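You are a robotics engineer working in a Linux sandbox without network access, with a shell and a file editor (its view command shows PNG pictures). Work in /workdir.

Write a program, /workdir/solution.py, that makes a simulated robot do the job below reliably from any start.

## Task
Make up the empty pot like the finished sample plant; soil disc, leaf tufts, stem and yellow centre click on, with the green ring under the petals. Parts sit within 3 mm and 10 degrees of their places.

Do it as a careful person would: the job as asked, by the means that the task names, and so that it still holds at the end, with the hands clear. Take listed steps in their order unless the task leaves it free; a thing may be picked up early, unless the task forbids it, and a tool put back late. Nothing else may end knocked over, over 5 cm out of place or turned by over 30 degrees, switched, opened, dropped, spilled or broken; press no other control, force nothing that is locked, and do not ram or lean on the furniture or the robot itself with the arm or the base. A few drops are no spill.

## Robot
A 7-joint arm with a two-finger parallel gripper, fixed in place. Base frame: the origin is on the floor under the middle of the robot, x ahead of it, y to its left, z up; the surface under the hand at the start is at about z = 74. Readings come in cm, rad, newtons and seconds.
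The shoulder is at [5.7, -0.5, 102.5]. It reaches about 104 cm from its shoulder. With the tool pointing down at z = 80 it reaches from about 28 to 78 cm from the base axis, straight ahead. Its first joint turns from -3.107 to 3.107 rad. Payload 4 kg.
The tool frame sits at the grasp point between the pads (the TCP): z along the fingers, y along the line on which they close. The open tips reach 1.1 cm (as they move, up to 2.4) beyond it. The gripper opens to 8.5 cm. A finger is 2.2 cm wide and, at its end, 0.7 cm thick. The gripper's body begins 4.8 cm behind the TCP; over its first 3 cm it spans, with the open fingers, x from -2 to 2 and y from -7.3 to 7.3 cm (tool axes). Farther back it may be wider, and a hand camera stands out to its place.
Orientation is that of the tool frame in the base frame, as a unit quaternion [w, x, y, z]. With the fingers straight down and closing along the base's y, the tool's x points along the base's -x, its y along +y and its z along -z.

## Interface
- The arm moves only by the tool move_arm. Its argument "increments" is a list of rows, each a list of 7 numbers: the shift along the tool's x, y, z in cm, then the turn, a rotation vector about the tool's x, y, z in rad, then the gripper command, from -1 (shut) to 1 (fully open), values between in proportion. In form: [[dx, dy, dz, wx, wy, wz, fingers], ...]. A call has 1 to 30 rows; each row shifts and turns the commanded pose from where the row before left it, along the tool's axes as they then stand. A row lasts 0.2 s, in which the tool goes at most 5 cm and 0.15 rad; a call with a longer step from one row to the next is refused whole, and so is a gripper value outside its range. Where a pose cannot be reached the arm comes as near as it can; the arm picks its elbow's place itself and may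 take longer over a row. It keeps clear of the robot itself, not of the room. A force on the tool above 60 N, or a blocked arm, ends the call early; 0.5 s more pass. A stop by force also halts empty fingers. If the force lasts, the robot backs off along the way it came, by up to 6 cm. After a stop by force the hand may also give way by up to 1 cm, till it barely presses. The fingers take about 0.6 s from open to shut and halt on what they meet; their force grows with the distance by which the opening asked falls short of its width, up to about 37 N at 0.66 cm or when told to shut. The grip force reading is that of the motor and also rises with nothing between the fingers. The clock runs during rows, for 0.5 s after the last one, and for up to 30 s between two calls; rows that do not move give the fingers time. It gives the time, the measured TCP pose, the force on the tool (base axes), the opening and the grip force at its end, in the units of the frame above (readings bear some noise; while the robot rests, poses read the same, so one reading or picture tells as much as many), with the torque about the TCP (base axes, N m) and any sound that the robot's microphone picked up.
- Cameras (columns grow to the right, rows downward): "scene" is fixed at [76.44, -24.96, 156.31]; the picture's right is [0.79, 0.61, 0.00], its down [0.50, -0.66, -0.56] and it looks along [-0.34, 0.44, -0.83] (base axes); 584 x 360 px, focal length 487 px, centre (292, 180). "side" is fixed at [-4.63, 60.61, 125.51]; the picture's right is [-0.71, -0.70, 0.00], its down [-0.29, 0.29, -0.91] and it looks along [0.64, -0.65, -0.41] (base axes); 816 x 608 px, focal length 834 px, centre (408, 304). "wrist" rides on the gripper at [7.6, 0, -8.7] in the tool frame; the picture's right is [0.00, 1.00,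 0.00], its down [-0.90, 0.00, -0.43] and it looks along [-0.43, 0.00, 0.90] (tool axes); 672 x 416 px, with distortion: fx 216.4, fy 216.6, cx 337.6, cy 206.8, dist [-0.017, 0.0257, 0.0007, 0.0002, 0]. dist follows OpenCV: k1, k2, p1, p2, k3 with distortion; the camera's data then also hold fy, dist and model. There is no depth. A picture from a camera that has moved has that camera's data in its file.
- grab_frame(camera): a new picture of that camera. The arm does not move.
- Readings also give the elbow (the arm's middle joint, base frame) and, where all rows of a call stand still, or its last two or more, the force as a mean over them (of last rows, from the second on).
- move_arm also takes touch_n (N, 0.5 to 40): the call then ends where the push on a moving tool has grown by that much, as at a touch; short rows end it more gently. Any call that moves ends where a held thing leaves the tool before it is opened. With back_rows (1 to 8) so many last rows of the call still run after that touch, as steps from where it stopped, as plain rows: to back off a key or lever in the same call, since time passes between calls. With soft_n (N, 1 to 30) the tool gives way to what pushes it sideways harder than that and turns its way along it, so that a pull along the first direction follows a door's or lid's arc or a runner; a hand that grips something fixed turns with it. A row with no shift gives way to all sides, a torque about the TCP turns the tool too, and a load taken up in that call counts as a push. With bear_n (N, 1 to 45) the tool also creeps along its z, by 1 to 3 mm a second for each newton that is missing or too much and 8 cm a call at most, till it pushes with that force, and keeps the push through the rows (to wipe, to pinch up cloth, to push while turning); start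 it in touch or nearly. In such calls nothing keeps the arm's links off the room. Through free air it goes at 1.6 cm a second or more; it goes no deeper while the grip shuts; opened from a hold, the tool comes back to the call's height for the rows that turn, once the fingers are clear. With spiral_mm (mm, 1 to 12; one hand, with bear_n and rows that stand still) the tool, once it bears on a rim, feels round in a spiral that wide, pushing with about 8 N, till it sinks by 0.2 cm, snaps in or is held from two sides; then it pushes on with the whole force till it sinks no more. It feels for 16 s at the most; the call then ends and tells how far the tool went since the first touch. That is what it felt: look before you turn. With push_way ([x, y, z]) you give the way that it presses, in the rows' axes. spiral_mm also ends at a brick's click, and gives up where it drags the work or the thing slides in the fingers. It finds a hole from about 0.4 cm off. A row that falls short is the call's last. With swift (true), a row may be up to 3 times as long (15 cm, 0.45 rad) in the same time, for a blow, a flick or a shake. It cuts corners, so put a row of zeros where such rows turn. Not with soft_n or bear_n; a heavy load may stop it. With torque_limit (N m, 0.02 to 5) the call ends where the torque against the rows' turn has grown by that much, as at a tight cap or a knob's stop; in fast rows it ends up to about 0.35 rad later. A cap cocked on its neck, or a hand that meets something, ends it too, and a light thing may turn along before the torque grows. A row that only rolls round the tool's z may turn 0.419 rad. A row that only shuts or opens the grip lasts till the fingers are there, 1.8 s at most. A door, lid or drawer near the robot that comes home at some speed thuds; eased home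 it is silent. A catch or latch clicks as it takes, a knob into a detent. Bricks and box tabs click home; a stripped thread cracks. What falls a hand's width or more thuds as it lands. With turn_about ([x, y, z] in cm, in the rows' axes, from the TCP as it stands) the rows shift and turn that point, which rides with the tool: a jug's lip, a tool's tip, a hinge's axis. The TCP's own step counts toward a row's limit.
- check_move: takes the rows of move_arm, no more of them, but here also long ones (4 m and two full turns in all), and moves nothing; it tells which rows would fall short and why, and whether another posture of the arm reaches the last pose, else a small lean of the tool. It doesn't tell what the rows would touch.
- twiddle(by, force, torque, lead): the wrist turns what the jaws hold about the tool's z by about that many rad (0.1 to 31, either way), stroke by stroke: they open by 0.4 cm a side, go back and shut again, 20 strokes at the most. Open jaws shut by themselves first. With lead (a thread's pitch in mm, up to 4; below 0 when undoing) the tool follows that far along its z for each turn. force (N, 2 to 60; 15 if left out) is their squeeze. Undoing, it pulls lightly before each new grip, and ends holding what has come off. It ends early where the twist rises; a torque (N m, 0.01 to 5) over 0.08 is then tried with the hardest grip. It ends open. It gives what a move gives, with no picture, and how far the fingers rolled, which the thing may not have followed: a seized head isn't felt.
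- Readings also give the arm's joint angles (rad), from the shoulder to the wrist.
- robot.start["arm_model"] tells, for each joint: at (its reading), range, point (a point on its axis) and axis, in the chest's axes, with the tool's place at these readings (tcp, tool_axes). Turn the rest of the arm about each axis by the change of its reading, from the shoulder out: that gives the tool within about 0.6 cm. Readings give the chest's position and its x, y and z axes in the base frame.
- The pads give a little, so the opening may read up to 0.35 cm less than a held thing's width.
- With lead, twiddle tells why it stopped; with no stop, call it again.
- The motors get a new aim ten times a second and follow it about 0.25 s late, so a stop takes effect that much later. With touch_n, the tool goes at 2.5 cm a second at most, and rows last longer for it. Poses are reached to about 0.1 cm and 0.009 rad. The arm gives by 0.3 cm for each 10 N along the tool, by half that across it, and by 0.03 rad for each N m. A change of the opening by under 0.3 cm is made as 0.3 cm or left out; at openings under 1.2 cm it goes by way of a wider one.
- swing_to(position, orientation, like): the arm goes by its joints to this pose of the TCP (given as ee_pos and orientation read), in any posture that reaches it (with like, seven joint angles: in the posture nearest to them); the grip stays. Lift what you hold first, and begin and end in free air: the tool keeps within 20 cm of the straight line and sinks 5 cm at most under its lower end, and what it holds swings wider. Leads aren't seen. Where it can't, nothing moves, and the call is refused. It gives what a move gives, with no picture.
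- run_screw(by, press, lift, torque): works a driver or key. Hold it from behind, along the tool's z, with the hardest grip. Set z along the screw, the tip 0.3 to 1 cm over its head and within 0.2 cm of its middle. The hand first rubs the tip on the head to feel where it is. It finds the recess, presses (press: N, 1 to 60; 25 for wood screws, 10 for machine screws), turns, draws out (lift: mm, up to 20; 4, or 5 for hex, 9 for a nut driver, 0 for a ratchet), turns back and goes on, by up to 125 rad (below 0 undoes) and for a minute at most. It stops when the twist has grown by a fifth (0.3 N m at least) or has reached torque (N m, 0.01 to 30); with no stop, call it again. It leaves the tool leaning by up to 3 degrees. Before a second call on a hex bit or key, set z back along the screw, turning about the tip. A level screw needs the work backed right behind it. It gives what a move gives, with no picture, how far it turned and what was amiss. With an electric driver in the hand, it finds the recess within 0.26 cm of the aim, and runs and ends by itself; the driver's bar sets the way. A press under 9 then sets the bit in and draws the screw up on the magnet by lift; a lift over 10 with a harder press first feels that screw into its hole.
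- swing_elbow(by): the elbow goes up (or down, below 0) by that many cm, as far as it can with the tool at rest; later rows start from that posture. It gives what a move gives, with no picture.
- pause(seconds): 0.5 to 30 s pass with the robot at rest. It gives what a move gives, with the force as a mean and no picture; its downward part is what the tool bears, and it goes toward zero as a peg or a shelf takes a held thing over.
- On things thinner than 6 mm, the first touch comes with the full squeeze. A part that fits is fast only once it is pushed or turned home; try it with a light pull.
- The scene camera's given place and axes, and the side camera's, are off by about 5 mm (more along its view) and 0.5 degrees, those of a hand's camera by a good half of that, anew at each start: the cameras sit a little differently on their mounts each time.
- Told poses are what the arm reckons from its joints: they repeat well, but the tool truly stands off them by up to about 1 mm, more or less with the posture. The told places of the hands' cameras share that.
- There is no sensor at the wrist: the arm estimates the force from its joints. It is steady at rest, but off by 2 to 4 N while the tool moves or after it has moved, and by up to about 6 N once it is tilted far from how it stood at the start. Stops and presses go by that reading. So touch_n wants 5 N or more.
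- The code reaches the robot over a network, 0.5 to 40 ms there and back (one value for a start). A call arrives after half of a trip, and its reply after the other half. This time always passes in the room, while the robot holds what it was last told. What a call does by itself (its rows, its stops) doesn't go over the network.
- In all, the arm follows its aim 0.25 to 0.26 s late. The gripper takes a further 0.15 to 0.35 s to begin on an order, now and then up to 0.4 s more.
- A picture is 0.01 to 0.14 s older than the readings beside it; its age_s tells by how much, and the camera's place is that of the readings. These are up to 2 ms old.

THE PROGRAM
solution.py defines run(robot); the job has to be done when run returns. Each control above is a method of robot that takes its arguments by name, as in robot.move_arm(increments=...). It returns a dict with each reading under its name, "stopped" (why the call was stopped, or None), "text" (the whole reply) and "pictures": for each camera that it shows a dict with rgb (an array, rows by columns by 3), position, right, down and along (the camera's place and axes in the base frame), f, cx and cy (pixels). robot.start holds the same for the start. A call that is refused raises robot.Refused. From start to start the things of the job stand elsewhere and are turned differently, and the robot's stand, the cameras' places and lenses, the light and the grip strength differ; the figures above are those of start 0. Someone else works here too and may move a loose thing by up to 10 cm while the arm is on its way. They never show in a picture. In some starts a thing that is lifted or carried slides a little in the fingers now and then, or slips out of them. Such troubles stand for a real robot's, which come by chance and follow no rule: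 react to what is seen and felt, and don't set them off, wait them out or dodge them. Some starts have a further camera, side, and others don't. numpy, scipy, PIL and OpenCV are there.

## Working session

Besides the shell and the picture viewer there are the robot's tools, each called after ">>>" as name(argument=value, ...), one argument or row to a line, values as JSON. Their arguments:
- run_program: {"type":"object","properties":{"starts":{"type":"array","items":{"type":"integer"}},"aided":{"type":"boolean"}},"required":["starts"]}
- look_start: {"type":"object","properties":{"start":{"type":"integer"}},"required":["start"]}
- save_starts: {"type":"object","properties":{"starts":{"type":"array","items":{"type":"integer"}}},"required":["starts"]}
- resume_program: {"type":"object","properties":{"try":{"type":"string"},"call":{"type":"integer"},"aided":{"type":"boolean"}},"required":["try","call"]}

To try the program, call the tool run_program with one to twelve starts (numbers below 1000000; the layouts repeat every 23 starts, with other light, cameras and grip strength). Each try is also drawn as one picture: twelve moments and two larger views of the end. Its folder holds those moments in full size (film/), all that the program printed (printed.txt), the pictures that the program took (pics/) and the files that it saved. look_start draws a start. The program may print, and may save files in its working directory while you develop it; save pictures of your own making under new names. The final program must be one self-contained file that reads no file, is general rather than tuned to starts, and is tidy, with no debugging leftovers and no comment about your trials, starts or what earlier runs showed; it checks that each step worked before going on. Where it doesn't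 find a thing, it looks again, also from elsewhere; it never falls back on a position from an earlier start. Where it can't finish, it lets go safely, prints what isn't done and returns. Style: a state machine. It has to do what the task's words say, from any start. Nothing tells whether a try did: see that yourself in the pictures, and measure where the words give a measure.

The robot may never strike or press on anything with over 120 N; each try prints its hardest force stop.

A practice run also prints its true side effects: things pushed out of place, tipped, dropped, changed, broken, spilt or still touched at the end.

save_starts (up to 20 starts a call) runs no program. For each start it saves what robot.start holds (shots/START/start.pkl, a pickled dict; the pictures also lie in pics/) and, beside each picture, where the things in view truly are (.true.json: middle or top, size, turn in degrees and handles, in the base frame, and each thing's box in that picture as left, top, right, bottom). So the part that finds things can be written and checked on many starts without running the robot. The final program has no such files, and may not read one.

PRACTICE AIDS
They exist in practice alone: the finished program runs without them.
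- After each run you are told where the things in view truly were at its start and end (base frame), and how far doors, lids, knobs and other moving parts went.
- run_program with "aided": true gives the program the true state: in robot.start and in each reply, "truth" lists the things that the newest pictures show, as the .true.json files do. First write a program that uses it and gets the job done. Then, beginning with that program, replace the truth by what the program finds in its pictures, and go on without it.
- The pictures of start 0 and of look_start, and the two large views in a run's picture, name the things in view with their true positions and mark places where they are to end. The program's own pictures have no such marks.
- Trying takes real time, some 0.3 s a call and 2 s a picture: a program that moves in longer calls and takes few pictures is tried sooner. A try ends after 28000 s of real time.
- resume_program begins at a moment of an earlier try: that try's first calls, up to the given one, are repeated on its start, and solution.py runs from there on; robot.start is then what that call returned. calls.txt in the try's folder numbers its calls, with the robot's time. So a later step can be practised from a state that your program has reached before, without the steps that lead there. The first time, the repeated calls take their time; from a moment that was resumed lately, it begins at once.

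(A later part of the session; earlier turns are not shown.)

>>> run_program(
  starts=[4,12,14,17,8,15],
  aided=true,
)

```text
start 4: the program ran to its end; ended at 1045 s after 573 calls; force stops 0; side effects: none; picture: runs/026_start4/film.png
truly, at the start (base frame, cm): empty flower pot middle [62.9, 1.8, 78.6], turned 102.0 degrees; sepal ring middle [53.1, 4.5, 74.5], turned 81.0 degrees; petal ring middle [47.1, -5.2, 74.8], turned -151.0 degrees; soil disc middle [59.2, 26.8, 76.6], turned -167.0 degrees; leaf tuft middle [77.5, 8.5, 78.7], turned 94.0 degrees; leaf tuft middle [72.4, 2.5, 78.7], turned 152.0 degrees; leaf tuft middle [69.5, 31.3, 78.7], turned -27.0 degrees; leaf tuft middle [50.7, 13.5, 77.8], turned -41.0 degrees; flower stem middle [72.9, -6.5, 81.2], turned -90.0 degrees; flower centre middle [74.3, -3.6, 75.8], turned -90.0 degrees; plant kit board middle [73.9, 4.0, 74.8], turned -90.0 degrees
truly, at the end (base frame, cm): empty flower pot middle [63.0, 1.8, 78.6], turned 102.0 degrees; sepal ring middle [63.0, 1.8, 93.8], turned -52.0 degrees; petal ring middle [56.0, 9.5, 74.8], turned 56.0 degrees; soil disc middle [63.0, 1.8, 82.5], turned -178.0 degrees; leaf tuft middle [65.0, 3.9, 85.4], turned 141.0 degrees; leaf tuft middle [65.1, -0.2, 85.4], turned 108.0 degrees; leaf tuft middle [60.9, -0.3, 85.4], turned 170.0 degrees; leaf tuft middle [60.8, 3.8, 85.4], turned 172.0 degrees; flower stem middle [63.0, 1.8, 89.6], turned 142.0 degrees; flower centre middle [74.3, -3.6, 75.8], turned -90.0 degrees
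[148] aim: DROP leaf tuft row 19/21 at [61.  4. 94.] pot 3
[274] aim: DROP stem row 7/16 at [ 67.   1. 102.] pot 5
[387] aim: DROP petal ring row 13/21 at [ 59.   4. 100.] pot 5
[403] inspect: the petal ring is not where it was
[416] inspect: the petal ring is not where it was
[429] inspect: the petal ring is not where it was
[442] inspect: the petal ring is not where it was
[455] inspect: the petal ring is not where it was
[468] inspect: the petal ring is not where it was
[481] inspect: the petal ring is not where it was
[494] inspect: the petal ring is not where it was
[507] inspect: the petal ring is not where it was
[520] inspect: the petal ring is not where it was
[533] inspect: the petal ring is not where it was
[546] inspect: the petal ring is not where it was
[559] inspect: the petal ring is not where it was
[572] inspect: the petal ring is not where it was
[572] not done: petal ring, yellow centre
clock 1044.9 calls 573 cpu 166

start 12: the program ran to its end; ended at 884 s after 495 calls; force stops 0; side effects: none; picture: runs/026_start12/film.png
truly, at the start (base frame, cm): empty flower pot middle [64.4, -6.0, 78.6], turned -90.0 degrees; sepal ring middle [51.5, -15.9, 74.5], turned 103.0 degrees; petal ring middle [54.4, -6.6, 75.7], turned -62.0 degrees; soil disc middle [55.1, 8.0, 76.6], turned 69.0 degrees; leaf tuft middle [66.4, 12.1, 78.7], turned 116.0 degrees; leaf tuft middle [72.2, 9.8, 78.7], turned -20.0 degrees; leaf tuft middle [66.5, 23.5, 78.7], turned 117.0 degrees; leaf tuft middle [43.2, 18.0, 77.8], turned 48.0 degrees; flower stem middle [67.9, -16.5, 81.2], turned -90.0 degrees; flower centre middle [75.5, -13.1, 75.8], turned 103.0 degrees; tennis ball middle [61.4, -37.0, 78.6], turned 90.0 degrees; plant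 kit board middle [68.9, -6.0, 74.8], turned -90.0 degrees; blue odds dish middle [61.4, -37.0, 76.0], turned -90.0 degrees
truly, at the end (base frame, cm): empty flower pot middle [64.5, -6.0, 78.6], turned -90.0 degrees; sepal ring middle [64.5, -6.0, 93.8], turned 94.0 degrees; petal ring middle [64.4, -6.0, 95.1], turned 132.0 degrees; soil disc middle [64.5, -6.0, 82.5], turned 83.0 degrees; leaf tuft middle [66.3, -8.3, 85.4], turned -71.0 degrees; leaf tuft middle [66.8, -4.2, 85.4], turned 22.0 degrees; leaf tuft middle [62.6, -3.7, 85.4], turned -129.0 degrees; leaf tuft middle [62.2, -7.8, 85.4], turned -93.0 degrees; flower stem middle [64.5, -6.0, 89.6], turned -67.0 degrees; flower centre middle [64.5, -6.0, 96.1], turned 113.0 degrees
[71] aim: DROP leaf tuft row 9/13 at [67. -4. 94.] pot 3
[150] aim: DROP leaf tuft row 11/17 at [66. -6. 98.] pot 2
[261] aim: DROP leaf tuft row 25/30 at [62. -8. 98.] pot 3
[495] the plant is made up
clock 884.3 calls 495 cpu 162

start 14: the program ran to its end; ended at 1778 s after 561 calls; force stops 0; side effects: none; picture: runs/026_start14/film.png
truly, at the start (base frame, cm): empty flower pot middle [56.3, 12.9, 78.6], turned -4.0 degrees; sepal ring middle [59.6, 27.2, 75.4], turned 124.0 degrees; petal ring middle [47.5, -2.9, 74.8], turned -3.0 degrees; soil disc middle [38.6, 23.6, 75.7], turned 6.0 degrees; leaf tuft middle [66.7, 11.3, 78.7], turned 129.0 degrees; leaf tuft middle [72.9, 28.7, 78.7], turned -89.0 degrees; leaf tuft middle [66.7, 32.2, 78.7], turned -127.0 degrees; leaf tuft middle [63.0, 41.1, 78.7], turned 87.0 degrees; flower stem middle [67.9, -1.5, 81.2], turned -90.0 degrees; flower centre middle [70.5, 1.4, 75.8], turned 119.0 degrees; plant kit board middle [68.9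, 9.0, 74.8], turned -90.0 degrees
truly, at the end (base frame, cm): empty flower pot middle [56.3, 12.9, 78.6], turned -4.0 degrees; sepal ring middle [59.6, 27.2, 75.4], turned 124.0 degrees; petal ring middle [47.5, -2.9, 74.8], turned -3.0 degrees; soil disc middle [56.3, 12.9, 82.5], turned 14.0 degrees; leaf tuft middle [58.9, 10.4, 83.2], turned 94.0 degrees; leaf tuft middle [72.9, 28.7, 78.7], turned -89.0 degrees; leaf tuft middle [66.7, 32.2, 78.7], turned -127.0 degrees; leaf tuft middle [63.0, 41.1, 78.7], turned 87.0 degrees; flower stem middle [67.9, -1.5, 81.2], turned -90.0 degrees; flower centre middle [70.5, 1.4, 75.8], turned 119.0 degrees
[67] aim: DROP leaf tuft row 6/11 at [59. 15. 94.] pot 3
[105] nudge: no free way to take the leaf tuft
[140] nudge: no free way to take the leaf tuft
[175] nudge: no free way to take the leaf tuft
[210] nudge: no free way to take the leaf tuft
[245] nudge: no free way to take the leaf tuft
[280] nudge: no free way to take the leaf tuft
[315] nudge: no free way to take the leaf tuft
[350] nudge: no free way to take the leaf tuft
[385] nudge: no free way to take the leaf tuft
[420] nudge: no free way to take the leaf tuft
[455] nudge: no free way to take the leaf tuft
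[490] nudge: no free way to take the leaf tuft
[525] nudge: no free way to take the leaf tuft
[560] nudge: no free way to take the leaf tuft
[560] not done: leaf tuft, leaf tuft, leaf tuft, leaf tuft, stem, green ring, petal ring, yellow centre
clock 1777.6 calls 561 cpu 948

start 17: the program ran to its end; ended at 794 s after 465 calls; force stops 0; side effects: none; picture: runs/026_start17/film.png
truly, at the start (base frame, cm): empty flower pot middle [59.0, 0.9, 78.6], turned 92.0 degrees; sepal ring middle [45.1, -10.4, 74.5], turned 26.0 degrees; petal ring middle [54.0, -16.9, 75.7], turned 149.0 degrees; soil disc middle [46.5, 6.4, 76.4], turned -80.0 degrees; leaf tuft middle [73.7, -0.4, 78.7], turned -10.0 degrees; leaf tuft middle [63.8, 12.5, 78.7], turned 56.0 degrees; leaf tuft middle [67.2, 22.3, 78.7], turned 44.0 degrees; leaf tuft middle [53.0, 27.0, 78.7], turned 85.0 degrees; flower stem middle [62.9, -16.5, 81.2], turned -90.0 degrees; flower centre middle [72.5, 4.9, 75.8], turned -48.0 degrees; white odds dish middle [58.4, 44.0, 75.1], turned -90.0 degrees
truly, at the end (base frame, cm): empty flower pot middle [59.0, 0.9, 78.6], turned 93.0 degrees; sepal ring middle [59.0, 1.0, 93.8], turned -18.0 degrees; petal ring middle [59.0, 1.0, 95.1], turned -120.0 degrees; soil disc middle [59.0, 0.9, 82.5], turned -90.0 degrees; leaf tuft middle [61.1, -1.2, 85.4], turned -55.0 degrees; leaf tuft middle [61.1, 3.0, 85.4], turned 85.0 degrees; leaf tuft middle [56.9, 3.0, 85.4], turned 167.0 degrees; leaf tuft middle [56.9, -1.2, 85.4], turned 23.0 degrees; flower stem middle [59.0, 0.9, 89.6], turned -165.0 degrees; flower centre middle [59.0, 0.9, 96.1], turned -49.0 degrees; plant kit board middle [63.9, -6.0, 74.8], turned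 -90.0 degrees
[156] aim: the part slipped in the fingers
[238] aim: DROP stem row 13/19 at [ 60.   3. 102.] pot 3
[260] inspect: the stem is not where it was
[385] aim: DROP petal ring row 10/20 at [ 57.  -2. 100.] pot 3
[465] the plant is made up
clock 793.5 calls 465 cpu 110

start 8: the program ran to its end; ended at 1178 s after 437 calls; force stops 0; side effects: none; picture: runs/026_start8/film.png
truly, at the start (base frame, cm): empty flower pot middle [64.0, 5.1, 78.6], turned -90.0 degrees; sepal ring middle [62.6, -6.8, 75.4], turned -69.0 degrees; petal ring middle [50.3, -13.3, 74.8], turned 65.0 degrees; soil disc middle [51.4, 4.8, 76.5], turned -155.0 degrees; leaf tuft middle [74.0, 10.4, 78.7], turned -82.0 degrees; leaf tuft middle [65.1, 21.6, 78.7], turned 82.0 degrees; leaf tuft middle [67.4, 30.6, 78.7], turned -49.0 degrees; leaf tuft middle [53.9, 28.1, 78.7], turned -49.0 degrees; flower stem middle [67.4, -5.4, 81.2], turned -90.0 degrees; flower centre middle [71.9, -15.9, 75.8], turned -146.0 degrees; tennis ball middle [60.8, -25.8, 78.6], turned 90.0 degrees; plant kit board middle [68.5, 5.1, 74.8], turned -90.0 degrees; blue odds dish middle [60.8, -25.8, 76.0], turned -90.0 degrees
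truly, at the end (base frame, cm): empty flower pot middle [64.0, 5.1, 78.6], turned -90.0 degrees; sepal ring middle [62.6, -6.8, 75.4], turned -69.0 degrees; petal ring middle [50.3, -13.3, 74.8], turned 65.0 degrees; soil disc middle [64.0, 5.1, 82.5], turned -174.0 degrees; leaf tuft middle [66.3, 3.3, 85.4], turned -137.0 degrees; leaf tuft middle [60.6, 7.0, 83.2], turned 2.0 degrees; leaf tuft middle [67.4, 30.6, 78.7], turned -49.0 degrees; leaf tuft middle [53.9, 28.1, 78.7], turned -49.0 degrees; flower stem middle [67.4, -5.4, 81.2], turned -90.0 degrees; flower centre middle [71.9, -15.9, 75.8], turned -146.0 degrees
[97] aim: DROP leaf tuft row 8/13 at [66.  9. 94.] pot 4
[113] survey: the pot is not in sight
[148] nudge: no free way to take the leaf tuft
[183] nudge: no free way to take the leaf tuft
[218] nudge: no free way to take the leaf tuft
[231] survey: the pot is not in sight
[266] nudge: no free way to take the leaf tuft
[279] survey: the pot is not in sight
[314] nudge: no free way to take the leaf tuft
[327] survey: the pot is not in sight
[362] nudge: no free way to take the leaf tuft
[397] nudge: no free way to take the leaf tuft
[410] survey: the pot is not in sight
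[423] survey: the pot is not in sight
[436] survey: the pot is not in sight
[436] not done: leaf tuft, leaf tuft, leaf tuft, stem, green ring, petal ring, yellow centre
clock 1177.6 calls 437 cpu 560

start 15: the program ran to its end; ended at 1451 s after 865 calls; force stops 0; side effects: none; picture: runs/026_start15/film.png
truly, at the start (base frame, cm): empty flower pot middle [59.4, -1.0, 78.6], turned -90.0 degrees; sepal ring middle [39.2, -2.6, 74.5], turned -51.0 degrees; petal ring middle [56.3, -17.2, 75.7], turned -26.0 degrees; soil disc middle [45.9, 11.2, 76.4], turned 172.0 degrees; leaf tuft middle [69.3, -11.4, 78.7], turned -69.0 degrees; leaf tuft middle [66.9, 11.6, 78.7], turned -47.0 degrees; leaf tuft middle [67.5, 23.7, 78.7], turned -46.0 degrees; leaf tuft middle [50.7, 29.9, 78.7], turned -154.0 degrees; flower stem middle [62.9, -11.5, 81.2], turned -90.0 degrees; flower centre middle [63.9, -23.2, 75.8], turned -137.0 degrees
truly, at the end (base frame, cm): empty flower pot middle [53.7, -5.1, 79.5], turned -49.0 degrees; sepal ring middle [34.8, -3.9, 74.5], turned -126.0 degrees; petal ring middle [56.3, -17.2, 75.7], turned -26.0 degrees; soil disc middle [51.0, -7.7, 80.1], turned 158.0 degrees; leaf tuft middle [51.0, -11.5, 81.8], turned -51.0 degrees; leaf tuft middle [48.4, -8.5, 83.3], turned 136.0 degrees; leaf tuft middle [46.9, -7.9, 79.5], turned 124.0 degrees; leaf tuft middle [49.4, -10.9, 78.0], turned -41.0 degrees; flower stem middle [41.6, -22.7, 80.3], turned -122.0 degrees; flower centre middle [63.9, -23.2, 75.8], turned -137.0 degrees; tennis ball middle [56.4, -32.0, 78.6], turned 90.0 degrees; blue odds dish middle [56.4, -32.0, 76.0], turned -90.0 degrees
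[100] aim: DROP leaf tuft row 10/12 at [62.  1. 94.] pot 3
[216] aim: DROP leaf tuft row 22/29 at [57.  0. 98.] pot 3
[249] lay_flat: the part slipped in the fingers
[281] lay_flat: the part slipped in the fingers
[364] aim: DROP stem row 10/17 at [ 60.   0. 102.] pot 2
[455] aim: the pot is not in sight
[486] aim: the pot is not in sight
[517] aim: the pot is not in sight
[548] aim: the pot is not in sight
[579] aim: the pot is not in sight
[610] aim: the pot is not in sight
[641] aim: the pot is not in sight
[672] aim: the pot is not in sight
[703] aim: the pot is not in sight
[734] aim: the pot is not in sight
[765] aim: the pot is not in sight
[796] aim: the pot is not in sight
[827] aim: the pot is not in sight
[858] aim: the pot is not in sight
[858] not done: stem, green ring, petal ring, yellow centre
clock 1450.9 calls 865 cpu 220
```

```bash
cd /workdir && ls && wc -l src/*.py
```

```text
__pycache__
ba.pkl
ba.py
base.py
boards.pkl
brief.py
build.py
calib.pkl
calib0.py
col.pkl
col.py
crop.py
dr.py
ds.py
e1.py
e2.py
ed.py
geo.py
leaf.pkl
lg.sh
lib.py
pad.py
pics
pr.py
pr2.py
ringdata.py
runs
rv.py
sheet.py
shots
shp.py
sm.py
small.pkl
sol_v1_dev.py
solution.py
src
src_022
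src_023
start0
summ.py
summ2.py
t1.py
t10.py
t11.py
t12.py
t13.py
t2.py
t3.py
t4.py
t5.py
t6.py
t7.py
t8.py
t9.py
tfind.py
tsv.py
v
xp.py
  100 src/a_head.py
   61 src/b_hand.py
  186 src/c_vision.py
  152 src/d_parts.py
   56 src/dev_tail.py
   44 src/drop_tail.py
  113 src/e_fit.py
  282 src/f_find.py
  222 src/g_arm.py
  698 src/h_job.py
   16 src/pot_tail.py
   16 src/slip_tail.py
 1946 total
```

```bash
cd /workdir && cat src/h_job.py
```

```text
# ---------------------------------------------------------------- the job

MAX_SETBACKS = 14
MAX_TRIES = 20
MAX_TAPS = 18
SKIM = 0.05  # how near the finger tips may come to the ground


def likeliest_offset(misses):
    """The likeliest sideways error of the aim that these misses have not ruled out."""
    span = np.linspace(-0.5, 0.5, 41)
    offsets = box(span, span, [0])
    belief = np.exp(-np.sum(offsets ** 2, axis=1) / (2 * 0.16 ** 2))
    for miss in misses:
        belief *= 1 - 0.97 * np.exp(-(np.linalg.norm((offsets - miss)[:, :2], axis=1) / 0.11) ** 4)
    return offsets[np.argmax(cv2.GaussianBlur(belief.reshape(41, 41), (0, 0), 2))]


def reaching(position, heading, pitch=0.0):
    """A pose of the hand here with the least further pitch outwards that the arm can take."""
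    outward = level(outwards(position))
    for extra in np.arange(0, 0.6, 0.05):
        tool = frame(position, turn(np.cross(outward, UP) * extra) @ hand_axes(heading, pitch))
        if strain(tool) < np.inf:
            return tool
    return None


class Job:
    """A state machine: each state does one step and returns the next state."""

    def __init__(self, robot):
        self.robot, self.arm = robot, Arm(robot)
        self.board = self.plan = self.bare = self.pot = None
        self.loose, self.clutter = [], []
        self.seated = []       # parts in place, with their poses in the pot's frame
        self.part = None       # the loose part that is being worked on
        self.held = None       # its pose in the tool frame, while it is held
        self.place = None      # its place, in the pot's frame
        self.seat = None       # the same place in the base frame, as last measured
        self.shunned = []      # headings of the hand from which it could not be taken
        self.grasps = self.aims = self.setbacks = 0
        self.laid_flat = self.calibrated = False

    def run(self):
        state = self.find_work
        while state:
            try:
                state = state()
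            except (Setback, self.robot.Refused, ValueError, cv2.error) as trouble:
                self.setbacks += 1
                print(f'{state.__name__}: {trouble}')
                if state == self.give_up:
                    return
                state = self.recover if self.setbacks <= MAX_SETBACKS else self.give_up

    # ------------------------------------------------ what is where

    @property
    def wanted(self):
        return ASSEMBLY[len(self.seated):]

    def plant(self):
        if self.pot is None:
            return []
        return [self.pot] + [Thing(thing.kind, self.pot.pose @ thing.pose) for thing in self.seated]

    def plant_model(self):
        return POT.model + [solid for thing in self.seated for solid in model_at(thing.kind.model, thing.pose)]

    def in_hand(self, view=None):
        tool = self.arm.tool if view is None else view.tool
        return [] if self.held is None else [Thing(self.part.kind, tool @ self.held)]

    def surroundings(self, *ignored):
        return [thing for thing in self.plant() + self.loose + self.clutter
                if thing not in ignored and not (thing is self.part and self.held is not None)]

    def posts(self, *ignored):
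        pins = [(*place(self.board, [x, y, 0])[:2], 0.4, BOARD_Z + 0.8) for x, y in BOARD_PINS]
        return np.array(pins + [post for thing in self.surroundings(*ignored) for post in thing.posts()])

    def body(self):
        """Points of the hand and of what it holds (tool frame)."""
        load = [] if self.held is None else Thing(self.part.kind, self.held).solids()
        return np.vstack([hand_points(self.arm.gap)] + load)

    def travel(self, goal, *ignored):
        self.arm.follow(route(self.arm.tool, goal, self.body(), self.posts(*ignored)))

    def straighten(self):
        """Take a contorted arm back to its usual posture, high above the table."""
        if self.arm.contorted:
            heading = outwards(self.arm.tool[:3, 3])
            station = frame(SHOULDER + 66 * level(heading) + 20 * UP, hand_axes(heading, 0.96))
            with suppress(Setback):
                self.travel(station)
            if self.arm.tool[2, 3] > SHOULDER[2]:
                self.arm.unfold(station)

    def look(self):
        """A view in which a held part counts as part of the hand."""
        view = self.arm.look()
        view.load = view.outline([solid for thing in self.in_hand() for solid in thing.solids()], 3)
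        return view

    def look_round(self, target, heading, sides=(1, -1)):
        """Close views of a point from its left (1), its right (-1) or from behind (0)."""
        ahead, left = level(heading), level(heading + np.pi / 2)
        body, posts, views = self.body(), self.posts(), []
        for side in sides:
            options = []
            for back, aside in ((3, 6), (3, 3), (0, 6), (0, 3), (-3, 6), (-3, 3), (6, 3)):
                position = target + 6 * UP - (back + 6 * (side == 0)) * ahead + side * aside * left
                position[2] += rise_needed(place(frame(position, hand_axes(heading)), body), posts, 2.0)
                tool = reaching(position, heading)
                if tool is not None:
                    tool[2, 3] += rise_needed(place(tool, body), posts, 1.5)
                    options.append((tool[2, 3] - 1.2 * aside + 0.4 * abs(back - 3) + strain(tool, 1), tool))
            if options:
                self.travel(min(options, key=lambda option: option[0])[1])
                views.append(self.look())
        return views

    # ------------------------------------------------ states: getting to know the table

    def find_work(self):
        """Unfold the arm and turn it until the camera has the whole board in view."""
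        arm = self.arm
        first = heading = outwards(arm.tool[:3, 3])
        arm.open(FULL_GAP)
        arm.shift(max(0, 108 - arm.tool[2, 3]) * UP)
        for attempt, sweep in enumerate((0.8, -0.8, 1.6, -1.6, 0, 0, 0)):
            station = frame(SHOULDER + 50 * level(heading) + 6 * UP, hand_axes(heading, 0.35))
            arm.follow([station]) if attempt else arm.unfold(station)
            self.board, size = find_board([arm.look()])
            if self.board is not None and np.all(size > 0.9 * BOARD_SIZE):
                break
            heading = first + sweep if self.board is None else outwards(self.board[:3, 3])
        if self.board is None:
            raise Setback('the board is not in sight')
        return self.survey

    def survey(self):
        """Look over the table from several stations and find all that is still needed."""
        self.arm.open(FULL_GAP)
        views = []
        for stations in (((-20, -22), (0, -22), (0, 5), (0, 32), (-20, 32), (-20, 5)),
                         ((-28, -9), (-10, -36), (-10, -9), (8, -9), (8, 18), (-10, 18), (-10, 44), (-28, 18))):
            # Each round twists the elbow a little, so it goes the way that untwists it.
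            for x, y in stations[::-1] if self.arm.joints[2] > 0 else stations:
                tools = (reaching(place(self.board, [x - 5.7 + out, y, 102]), bearing(self.board[:, 0]), 0.2 - out / 27)
                         for out in range(0, 16, 2))
                tool = next((tool for tool in tools if tool is not None), None)
                if tool is not None:
                    self.travel(tool)
                    views.append(self.look())
            missing = self.take_stock(views)
            if not missing:
                return self.steady_pot if not self.seated else self.choose
        for kind in missing:
            if kind.colour != 'drab':
                self.loose += find_perched(kind, views, self.plan, self.surroundings())
        if self.pot is None or not any(thing.kind is self.wanted[0] for thing in self.loose):
            raise Setback('not found: ' + ', '.join(kind.name for kind in missing))
        return self.steady_pot if not self.seated else self.choose

    def take_stock(self, views):
        """Find everything in the survey's views; gives the kinds that are missing."""
        if not self.calibrated:
            self.arm.eye.mounting, self.calibrated = calibrate(views), True
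            board, size = find_board(views)
            if np.all(size > 0.9 * BOARD_SIZE):
                self.board = board
        self.plan = Plan(self.board, (-45, -55), (35, 60), 0.3)
        self.plan.mark_table(views)
        self.bare = self.plan.occupied(views, 'wood', TABLE_Z)
        self.clutter = find_clutter(self.plan, views)
        self.loose, self.part = [], None
        if not (self.seated and self.track_plant(views)):
            self.find_plant(views)
        missing = list(self.wanted)
        for thing in find(self.wanted, views, self.plan, self.surroundings()):
            if thing.kind in missing and not (self.pot and apart(thing.middle, self.pot.middle) < 4.5):
                missing.remove(thing.kind)
                self.loose.append(thing)
        return missing + [POT] * (self.pot is None)

    def track_plant(self, views):
        """Bring the pot's pose up to date if it is still about where it was."""
        spin = 0.05 if self.seated else 0
        others = [thing for thing in self.surroundings() if thing in self.loose + self.clutter]
        pose, score = fit(self.plant_model(), self.pot.pose, views, (0.6, 0.6, 0), 0, spin, others)
        if score > 0.72:
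            self.pot.pose = pose
        return score > 0.72

    def find_plant(self, views):
        """Find the pot afresh, with whatever it already holds."""
        if not self.seated:
            self.pot = next(iter(find([POT], views, self.plan, self.clutter)), None)
            return
        found = self.plan.occupied(views, 'drab', BOARD_Z + 6.5) | self.plan.occupied(views, 'green', BOARD_Z + 6.5)
        model, options = self.plant_model(), []
        for points in self.plan.blobs(found, POT.radius):
            centre = points.mean(axis=0)
            poses = [frame(centre + self.plan.ground(centre) * UP, turn(UP * angle))
                     for angle in np.arange(24) * np.pi / 12]
            pose = max(poses, key=lambda pose: agreement(patches_of(model, pose, views, self.clutter), pose))
            if apart(centre, self.pot.middle) < 18:
                pose = fit(model, pose, views, (1.5, 1.5, 0), 0, 0.3, self.clutter)[0]
                pose = spun_to_match(model, pose, views, self.clutter)
                options.append(fit(model, pose, views, (0.5, 0.5, 0), 0, 0.1, self.clutter, blurs=(2, 1)))
        pose, score = max(options, key=lambda option: option[1], default=(None, 0))
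        if score < 0.65:
            raise Setback('the pot is not in sight')
        self.pot.pose = pose

    def steady_pot(self):
        """See that the pot stands flat; one that hangs over the board's edge is slid clear."""
        home = self.pot.middle
        for _ in range(4):
            views = self.look_round(self.pot.point(POT.height + 2), outwards(self.pot.middle), (1, 0, -1))
            found = find([POT], views, self.plan, self.surroundings(self.pot), self.pot.middle)
            if not found:
                raise Setback('the pot is not where it was')
            self.pot = found[0]
            foot = self.pot.pose[:3, 3]
            inside = self.plan.inside(foot)
            inward = unit([self.plan.inside(foot + step) - inside for step in np.diag([0.1, 0.1, 0])])
            if lean(self.pot.pose) > 0.04 and -4.8 < inside < 1:
                slide = -inward * (4.7 + inside)
            elif lean(self.pot.pose) > 0.06:
                slide = unit(self.pot.pose[:3, 2] * [1, 1, 0]) * 1.5
            elif -1 < inside < 3:
                slide = inward * (4 - inside)
            else:
                break
            allowed = 4.4 - apart(self.pot.middle, home) + 3.75 * lean(self.pot.pose)
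            if allowed < 0.4:
                break
            wall = (self.pot.point(2.0) - 4.35 * unit(slide)) * [1, 1, 0] + (BOARD_Z + 1.3) * UP
            self.push(self.pot, wall, unit(slide), min(np.linalg.norm(slide), allowed), 2.5)
        return self.choose

    def push(self, thing, contact, way, distance, run_up):
        """Push a thing along with the shut fingers' tips at this point; tells whether there was room to."""
        body, posts = hand_points(0), self.posts(thing)
        slants = [0 * UP] + [np.cross(level(bearing(way) + side), UP) * slant
                             for side in np.arange(8) * np.pi / 4 for slant in (0.35, 0.5)]
        options = []
        for heading in bearing(way) + np.arange(8) * np.pi / 4:
            for slant in slants:
                axes = turn(slant) @ hand_axes(heading)
                points = body @ axes.T
                height = points[:, 2] - points[:, 2].min()
                tool = frame(contact - way * np.max(points[height < 1.5] @ way) - UP * points[:, 2].min(), axes)
                start, end = shifted(tool, -run_up * way), shifted(tool, distance * way)
                cost = strain(start) + strain(end) + np.linalg.norm(slant)
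                if cost < np.inf and clearance(place(tool, body)[height > 4], thing.posts()) > 0.2:
                    room = min(clearance(place(pose, body), posts) for pose in (start, tool, end))
                    options += [(cost - room / 2, start)] * bool(room > 0.15)
        if not options:
            return False
        start = min(options, key=lambda option: option[0])[1]
        self.arm.open(0)
        self.travel(shifted(start, 3 * UP))
        if not self.arm.feel(-3 * UP, 8, 0.5):
            self.arm.feel((run_up + distance) * way, 12, 0.4)
            self.arm.shift(-run_up * way)
            thing.pose = shifted(thing.pose, distance * way)
        self.arm.shift(10 * UP)
        return True

    # ------------------------------------------------ states: taking a part

    def choose(self):
        """Pick the next part in the order of assembly."""
        if not self.wanted:
            return self.finish
        candidates = [thing for thing in self.loose if thing.kind is self.wanted[0]]
        if not candidates:
            return self.survey
        self.part = min(candidates, key=lambda thing: apart(thing.middle, self.pot.middle))
        return self.inspect

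    def inspect(self):
        """Measure the part from close by; it may no longer be where the survey saw it."""
        part = self.part
        self.grasps += 1
        if self.grasps > MAX_TRIES:
            return self.give_up
        self.straighten()
        tool = self.plan_grasp()
        heading = outwards(part.middle) if tool is None or lean(part.pose) > 1 else tilt_and_heading(tool)[1]
        sides = (1, 0, -1) if part.kind in (DISC, PETALS) or lean(part.pose) > 1 or part.perched else (1, -1)
        if part.kind in (SEPALS, CENTRE) and 1 < lean(part.pose) < 2:
            # Its two ends differ little, so each is looked at from well out in front of it.
            heading += wrap(2 * (bearing(part.pose[:, 2]) + np.pi / 2 - heading)) / 2
< truncated lines 301-406 >
...def crowding(self, point):
        """How little room the hand would have round a part at this spot."""
        x, y, radius, top = self.posts(self.part).T
        lack = np.minimum(top - TABLE_Z, 6) + 2 + radius - np.hypot(x - point[0], y - point[1])
        lack = np.r_[lack, 3.5 - abs(self.plan.inside(point) + 0.5), abs(np.hypot(*point[:2]) - 55) - 18]
        return np.sum(np.exp(lack / 1.5))

    def nudge(self):
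        """Push a part that cannot be taken where it is a little towards freer ground."""
        part, kind = self.part, self.part.kind
        target = part.point(kind.hold if kind.height > 5 and lean(part.pose) > 1 else kind.height / 2)
        hull = place(part.pose, lathe(*kind.hull))
        near = hull[np.linalg.norm((hull - target)[:, :2], axis=1) < kind.radius + 0.7]
        self.shunned = []
        for way in sorted(map(level, np.arange(16) * np.pi / 8), key=lambda way: self.crowding(target + 3 * way)):
            contact = target + way * np.min((near - target) @ way)
            contact[2] = 0.25 + self.plan.ground(contact - np.outer([0, 2.2], way), -1.2).max()
            blocked = self.plan.ground(hull + 3 * way).max() > hull[:, 2].min() + 0.6
            if contact[2] < near[:, 2].max() - 0.3 and not blocked and self.push(part, contact, way, 3, 0.8):
                return self.inspect
        raise Setback(f'no free way to take the {kind.name}')

    def foot_hidden(self):
        """Whether a tall part is held at such a pitch that the camera looks along it."""
        return self.part.kind.height > 5 and self.held[0, 2] > 0.15

    def measure_hold(self, view):
        """Correct the held part's pose in the hand; one view cannot tell how low a small one hangs."""
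        kind, others = self.part.kind, self.surroundings()
        view.load = None
        pose = view.tool @ self.held
        ahead = unit(np.cross(view.tool[:3, 1], pose[:3, 2]))
        axes = np.array([ahead, np.cross(pose[:3, 2], ahead), pose[:3, 2]]).T
        pivot = kind.hold * UP
        if kind.height > 5:
            pose, score = fit(kind.mark, pose, [view], (0, 0, 0), (0.1, 0.1, 0), 0, others, pivot, axes)
        elif kind is CENTRE:
            pose, score = fit(kind.model, pose, [view], (0.3, 0, 0), others=others, axes=axes)
        else:
            pose, score = fit(kind.model, pose, [view], (0.3, 0.3, 0.4 * (kind is DISC)), 0, 0.1, others, pivot, axes)
            if kind is PETALS:
                tilted, score = fit(kind.model, pose, [view], (0.3, 0.3, 0), (0.1, 0.1, 0), 0.1, others, pivot, axes)
                pose = tilted if lean(seen_from(pose, tilted)) > 0.1 else pose
            hole_is_dark = unit(view.camera[:3, 3] - pose[:3, 3]) @ pose[:3, 2] < 0.87
            if kind.mark and hole_is_dark:
                holed, sharpness = fit(kind.mark, pose, [view], (0.2, 0.2, 0), axes=axes, blurs=(2, 1))
                pose = holed if sharpness > 0.5 else pose
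        if score > 0.45:
            self.held = seen_from(view.tool, pose)

    def lay_flat(self):
        """Put the held part down on a bare piece of the table, as upright as can be."""
        arm, part, kind = self.arm, self.part, self.part.kind
        if kind.height > 5 and not self.foot_hidden():
            self.measure_hold(self.look())
        body, posts = self.body(), self.posts()
        spare = cv2.distanceTransform(self.bare, cv2.DIST_L2, 5) * self.plan.cell
        spots = self.plan.points(spare > 5.5)[::97]
        spots = [spot for spot in spots if 42 < np.hypot(*spot[:2]) < 62
                 and clearance(lathe((3.5, 0), (0, 0)) + spot + TABLE_Z * UP, posts) >= 3]
        righting = swing(self.held[:3, 2], -UP)
        shares = np.linspace(1, 0, 2 + int(np.linalg.norm(righting) / 0.08))
        best = (np.inf, None)
        for spot in sorted(spots, key=lambda spot: apart(spot, part.middle) - 0.5 * apart(spot, self.pot.middle))[:12]:
            for heading in outwards(spot) + np.arange(-5, 6) * 0.45:
                for share in shares:
                    tool = frame(axes=hand_axes(heading) @ turn(share * righting))
                    tool[:3, 3] = spot - place(tool @ self.held, kind.height / 2 * UP) * [1, 1, 0]
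                    tool[2, 3] += TABLE_Z - place(tool, body)[:, 2].min()
                    cost = strain(tool) + strain(shifted(tool, 10 * UP)) + 6 * lean(tool @ self.held)
                    cost += 0.03 * apart(spot, part.middle)
                    if cost < best[0]:
                        points = place(tool, body)
                        if (np.min((points[:, 2] - self.plan.ground(points))[body[:, 2] < -3]) > 1.3
                                and clearance(points, posts) > 1.5):
                            best = (cost, tool)
        if best[1] is None:
            raise Setback('no room to put the part down')
        self.travel(shifted(best[1], 2.5 * UP))
        arm.feel(-2.8 * UP, 5)
        arm.shift(0.15 * UP)
        pose = arm.tool @ self.held
        if lean(pose) < 1:
            pose = frame(place(pose, kind.height / 2 * UP) * [1, 1, 0] + TABLE_Z * UP, turn(UP * bearing(pose[:, 0])))
        part.pose, part.perched, self.held, self.laid_flat, self.shunned = pose, False, None, True, []
        arm.open(kind.opening)
        arm.shift(UP * (3 + kind.height - kind.hold))
        return self.inspect

    # ------------------------------------------------ states: fitting a part

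    def plan_fitting(self):
        """Choose the part's place and the side from which the hand brings it there."""
        kind, options = self.part.kind, []
        taken = [thing.pose[:3, 3] for thing in self.seated if thing.kind is TUFT]
        offsets = [peg for peg in PEGS if all(apart(peg, other) > 1 for other in taken)] if kind is TUFT else [0 * UP]
        for offset in offsets:
            for spin in np.arange(120) * np.pi / 60:
                pose = frame(offset + kind.seat * UP, turn(UP * spin))
                tool = self.pot.pose @ pose @ np.linalg.inv(self.held)
                side = bearing(np.cross(UP, seen_from(self.pot.pose, tool)[:3, 1]))
                cost = strain(tool) + strain(shifted(tool, 8 * UP), 0.5)
                if kind is DISC:
                    cost += 5 * abs(np.sin(2 * (bearing((self.pot.pose @ pose)[:, 0]) - outwards(self.pot.middle))))
                elif kind is TUFT:
                    cost += 10 * abs(wrap(side - bearing(offset)))
                elif kind is STEM:
                    cost += 3 * abs(np.sin(2 * side))
                options.append((cost, pose))
        cost, self.place = min(options, key=lambda option: option[0])
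        return cost < np.inf

    def tool_over_seat(self, height, offset=(0, 0, 0)):
        return shifted(self.seat @ frame(height * UP) @ np.linalg.inv(self.held), offset)

    def aim(self):
        """Carry the part to the pot and measure its place and its pose in the hand."""
        arm, kind = self.arm, self.part.kind
        self.aims += 1
        if self.aims > 3 or not self.plan_fitting():
            return self.lay_flat
        self.seat = self.pot.pose @ self.place
        ahead = unit(np.cross(UP, self.tool_over_seat(0)[:3, 1]))
        left = np.cross(UP, ahead)
        offsets = {DISC: [7 * UP - 7 * ahead], TUFT: [4 * UP]}.get(
            kind, [(6.5 if kind is STEM else 2) * UP + 6 * side * left for side in (1, -1)])
        views = []
        for offset in offsets:
            tool = within_reach(self.tool_over_seat(kind.entry, offset))
            arm.follow([tool]) if views else self.travel(tool)
            views.append(self.look())
        if not (self.track_plant(views) and self.measure_seat(views)):
            self.find_plant(self.look_round(self.pot.point(kind.seat + kind.height), outwards(self.pot.middle), (1, 0, -1)))
            return self.aim
        self.measure_hold(views[-1])
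        return self.insert

    def measure_seat(self, views):
        """Sharpen the place on the peg or the pin that takes the part; tells whether that was seen."""
        kind = self.part.kind
        tufts = [thing for thing in self.plant() if thing.kind is TUFT]
        self.seat = self.pot.pose @ self.place
        if kind is TUFT:
            pose, score = fit(PEG_MODEL, self.seat, views, (0.2, 0.2, 0), others=tufts, blurs=(2, 1))
            if score > 0.35:
                self.seat = pose
            return score > 0.15
        if kind.seat > STEM.seat:
            stem, below = self.plant()[ASSEMBLY.index(STEM) + 1], self.plant()[-1]
            start = frame(stem.pose[:3, 3], below.pose[:3, :3])
            model = STEM.model[1:]
            if below.kind is not STEM:
                model = STEM.model[1:3] + model_at(below.kind.model, seen_from(start, below.pose))
                model += painted('green', lathe((0.27, below.kind.seat - STEM.seat + 0.9), (0.27, 12.48)))
            pose, score = fit(model, start, views, (0.4, 0.4, 0), 0, 0.3 * bool(below.kind.period), tufts,
                              blurs=(3, 1.5, 1))
            if score > 0.5:
                self.seat = shifted(self.seat, pose[:3, 3] - start[:3, 3])
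        return True

    def offset_from_seat(self, tool=None):
        return ((self.arm.tool if tool is None else tool) @ self.held - self.seat)[:3, 3]

    def short_of_entry(self):
        """How far the held part is above the height at which it first meets what takes it."""
        return self.offset_from_seat()[2] - self.part.kind.entry

    def lower(self, offset):
        """Bring the part exactly over this spot of its place and lower it until it touches."""
        arm, kind = self.arm, self.part.kind
        if self.short_of_entry() < 0.4:
            arm.shift((0.8 - self.short_of_entry()) * UP)
        goal = self.tool_over_seat(kind.entry + 0.7, offset)
        arm.follow([goal])
        for _ in range(2):
            error = self.offset_from_seat(goal) - self.offset_from_seat()
            if np.max(np.abs(error) / [0.055, 0.055, 0.3]) > 1:
                arm.shift(error)
        arm.tare()
        arm.feel(-(kind.entry + 1.4) * UP)

    def hang_lower(self, drop):
        """Take the part to be this much lower in the hand, at the same spot in the picture."""
        sight = self.held[:3, 3] - CAMERA_AT
        self.held = shifted(self.held, sight * drop / max(-sight @ self.held[:3, 2], 5))

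    def rub_in(self):
        """Get the disc into the pot; if it lands on the rim, it feels round."""
        self.lower(0 * UP)
        if self.short_of_entry() > -0.6:
            self.arm.bear(8, spiral_mm=5)
        return self.short_of_entry() < -0.6

    def tap_in(self):
        """Get the part onto its peg or pin by light taps, since rubbing would rock it or the plant."""
        misses, entry = [], self.part.kind.entry
        for _ in range(MAX_TAPS):
            self.lower(likeliest_offset([self.offset_from_seat(tool) for tool in misses]))
            if self.short_of_entry() < -max(0.3, entry / 4):
                return True
            if not misses and self.part.kind is not CENTRE or self.short_of_entry() > 0.35:
                self.hang_lower(np.clip(self.short_of_entry() - 0.05, -entry / 6, 1))
            misses.append(self.arm.tool)
        return False

    def insert(self):
        """Lower the part until it has found its way in, and see that it goes home."""
        arm, kind = self.arm, self.part.kind
        arm.follow([self.tool_over_seat(kind.entry + max(self.short_of_entry(), 1))])
        arm.snapped = False
        entered = (self.rub_in() if kind is DISC else self.tap_in()) and self.offset_from_seat()[2] > -0.55
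        if entered and kind.clicks:
            grip, arm.holding = arm.holding, None
            arm.press_home(arm.tool[2, 3] - self.offset_from_seat()[2] - 0.6)
            if arm.snapped or arm.tug():
                return self.release
            arm.holding = grip
        elif entered:
            if self.offset_from_seat()[2] > 0.35:
                arm.bear(7)
                arm.ease()
            if self.short_of_entry() < -0.7:
                return self.release
        arm.ease()
        arm.shift((1.5 - self.short_of_entry()) * UP)
        print(f'the {kind.name} did not go in')
        return self.lay_flat if entered else self.aim

    def release(self):
        """Let go of the fitted part, draw back and see that it stays."""
        arm, part, kind = self.arm, self.part, self.part.kind
        up = self.seat[:3, 2]
        pose = seen_from(self.pot.pose, arm.tool @ self.held)
        self.held = None
        arm.open(kind.width + 0.9)
        arm.shift(up * (kind.height - kind.hold + kind.depth + 2.5))
        self.loose.remove(part)
        self.seated.append(Thing(kind, frame(self.place[:3, 3], turn(UP * bearing(pose[:, 0])))))
        if kind is DISC:
            self.pot.pose = self.pot.pose @ frame(axes=self.seated[0].pose[:3, :3])
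            self.seated[0].pose = frame(self.place[:3, 3])
        view = self.look()
        self.track_plant([view])
        pose = self.plant()[-1].pose
        others = [thing for thing in self.plant()[1:-1] if thing.kind is TUFT]
        if not kind.clicks and fit(kind.model, pose, [view], (0.2, 0.2, 0), 0, 0.2, others)[1] < 0.4:
            self.seated.pop()
            raise Setback(f'the {kind.name} did not stay in its place')
        print(f'{kind.name} fitted')
        self.part, self.shunned, self.grasps, self.laid_flat = None, [], 0, False
        return self.choose

    # ------------------------------------------------ states: ending and recovering

    def recover(self):
        """Get clear of everything, put down what is still held and start again from what can be seen."""
        arm = self.arm
        arm.holding = None
        arm.shift(np.clip(104 - arm.tool[2, 3], 0, 5) * UP)
        self.straighten()
        if self.held is not None:
            arm.shut()
            if arm.gap > 0.6:
                arm.holding = arm.gap
                return self.lay_flat
        self.held = None
        return self.survey if self.board is not None else self.find_work

    def park(self):
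        heading = outwards(self.arm.tool[:3, 3])
        self.travel(frame(SHOULDER + 32 * level(heading) + 6 * UP, hand_axes(heading, 0.3)))

    def finish(self):
        self.park()
        print('not done: a part has popped loose again' if self.arm.popped else 'the plant is made up')

    def give_up(self):
        """Say what is left undone, put down what is held and get out of the way."""
        arm = self.arm
        print('not done: ' + ', '.join(kind.name for kind in self.wanted))
        with suppress(Setback, self.robot.Refused):
            if self.held is not None:
                self.lay_flat()
        if self.held is not None:
            self.held = arm.holding = None
            arm.feel((TABLE_Z + 3 - arm.tool[2, 3]) * UP, 5, 0.5)
            arm.open(self.part.kind.opening)
            arm.shift(10 * UP)
        self.park()


def run(robot):
    Job(robot).run()
```

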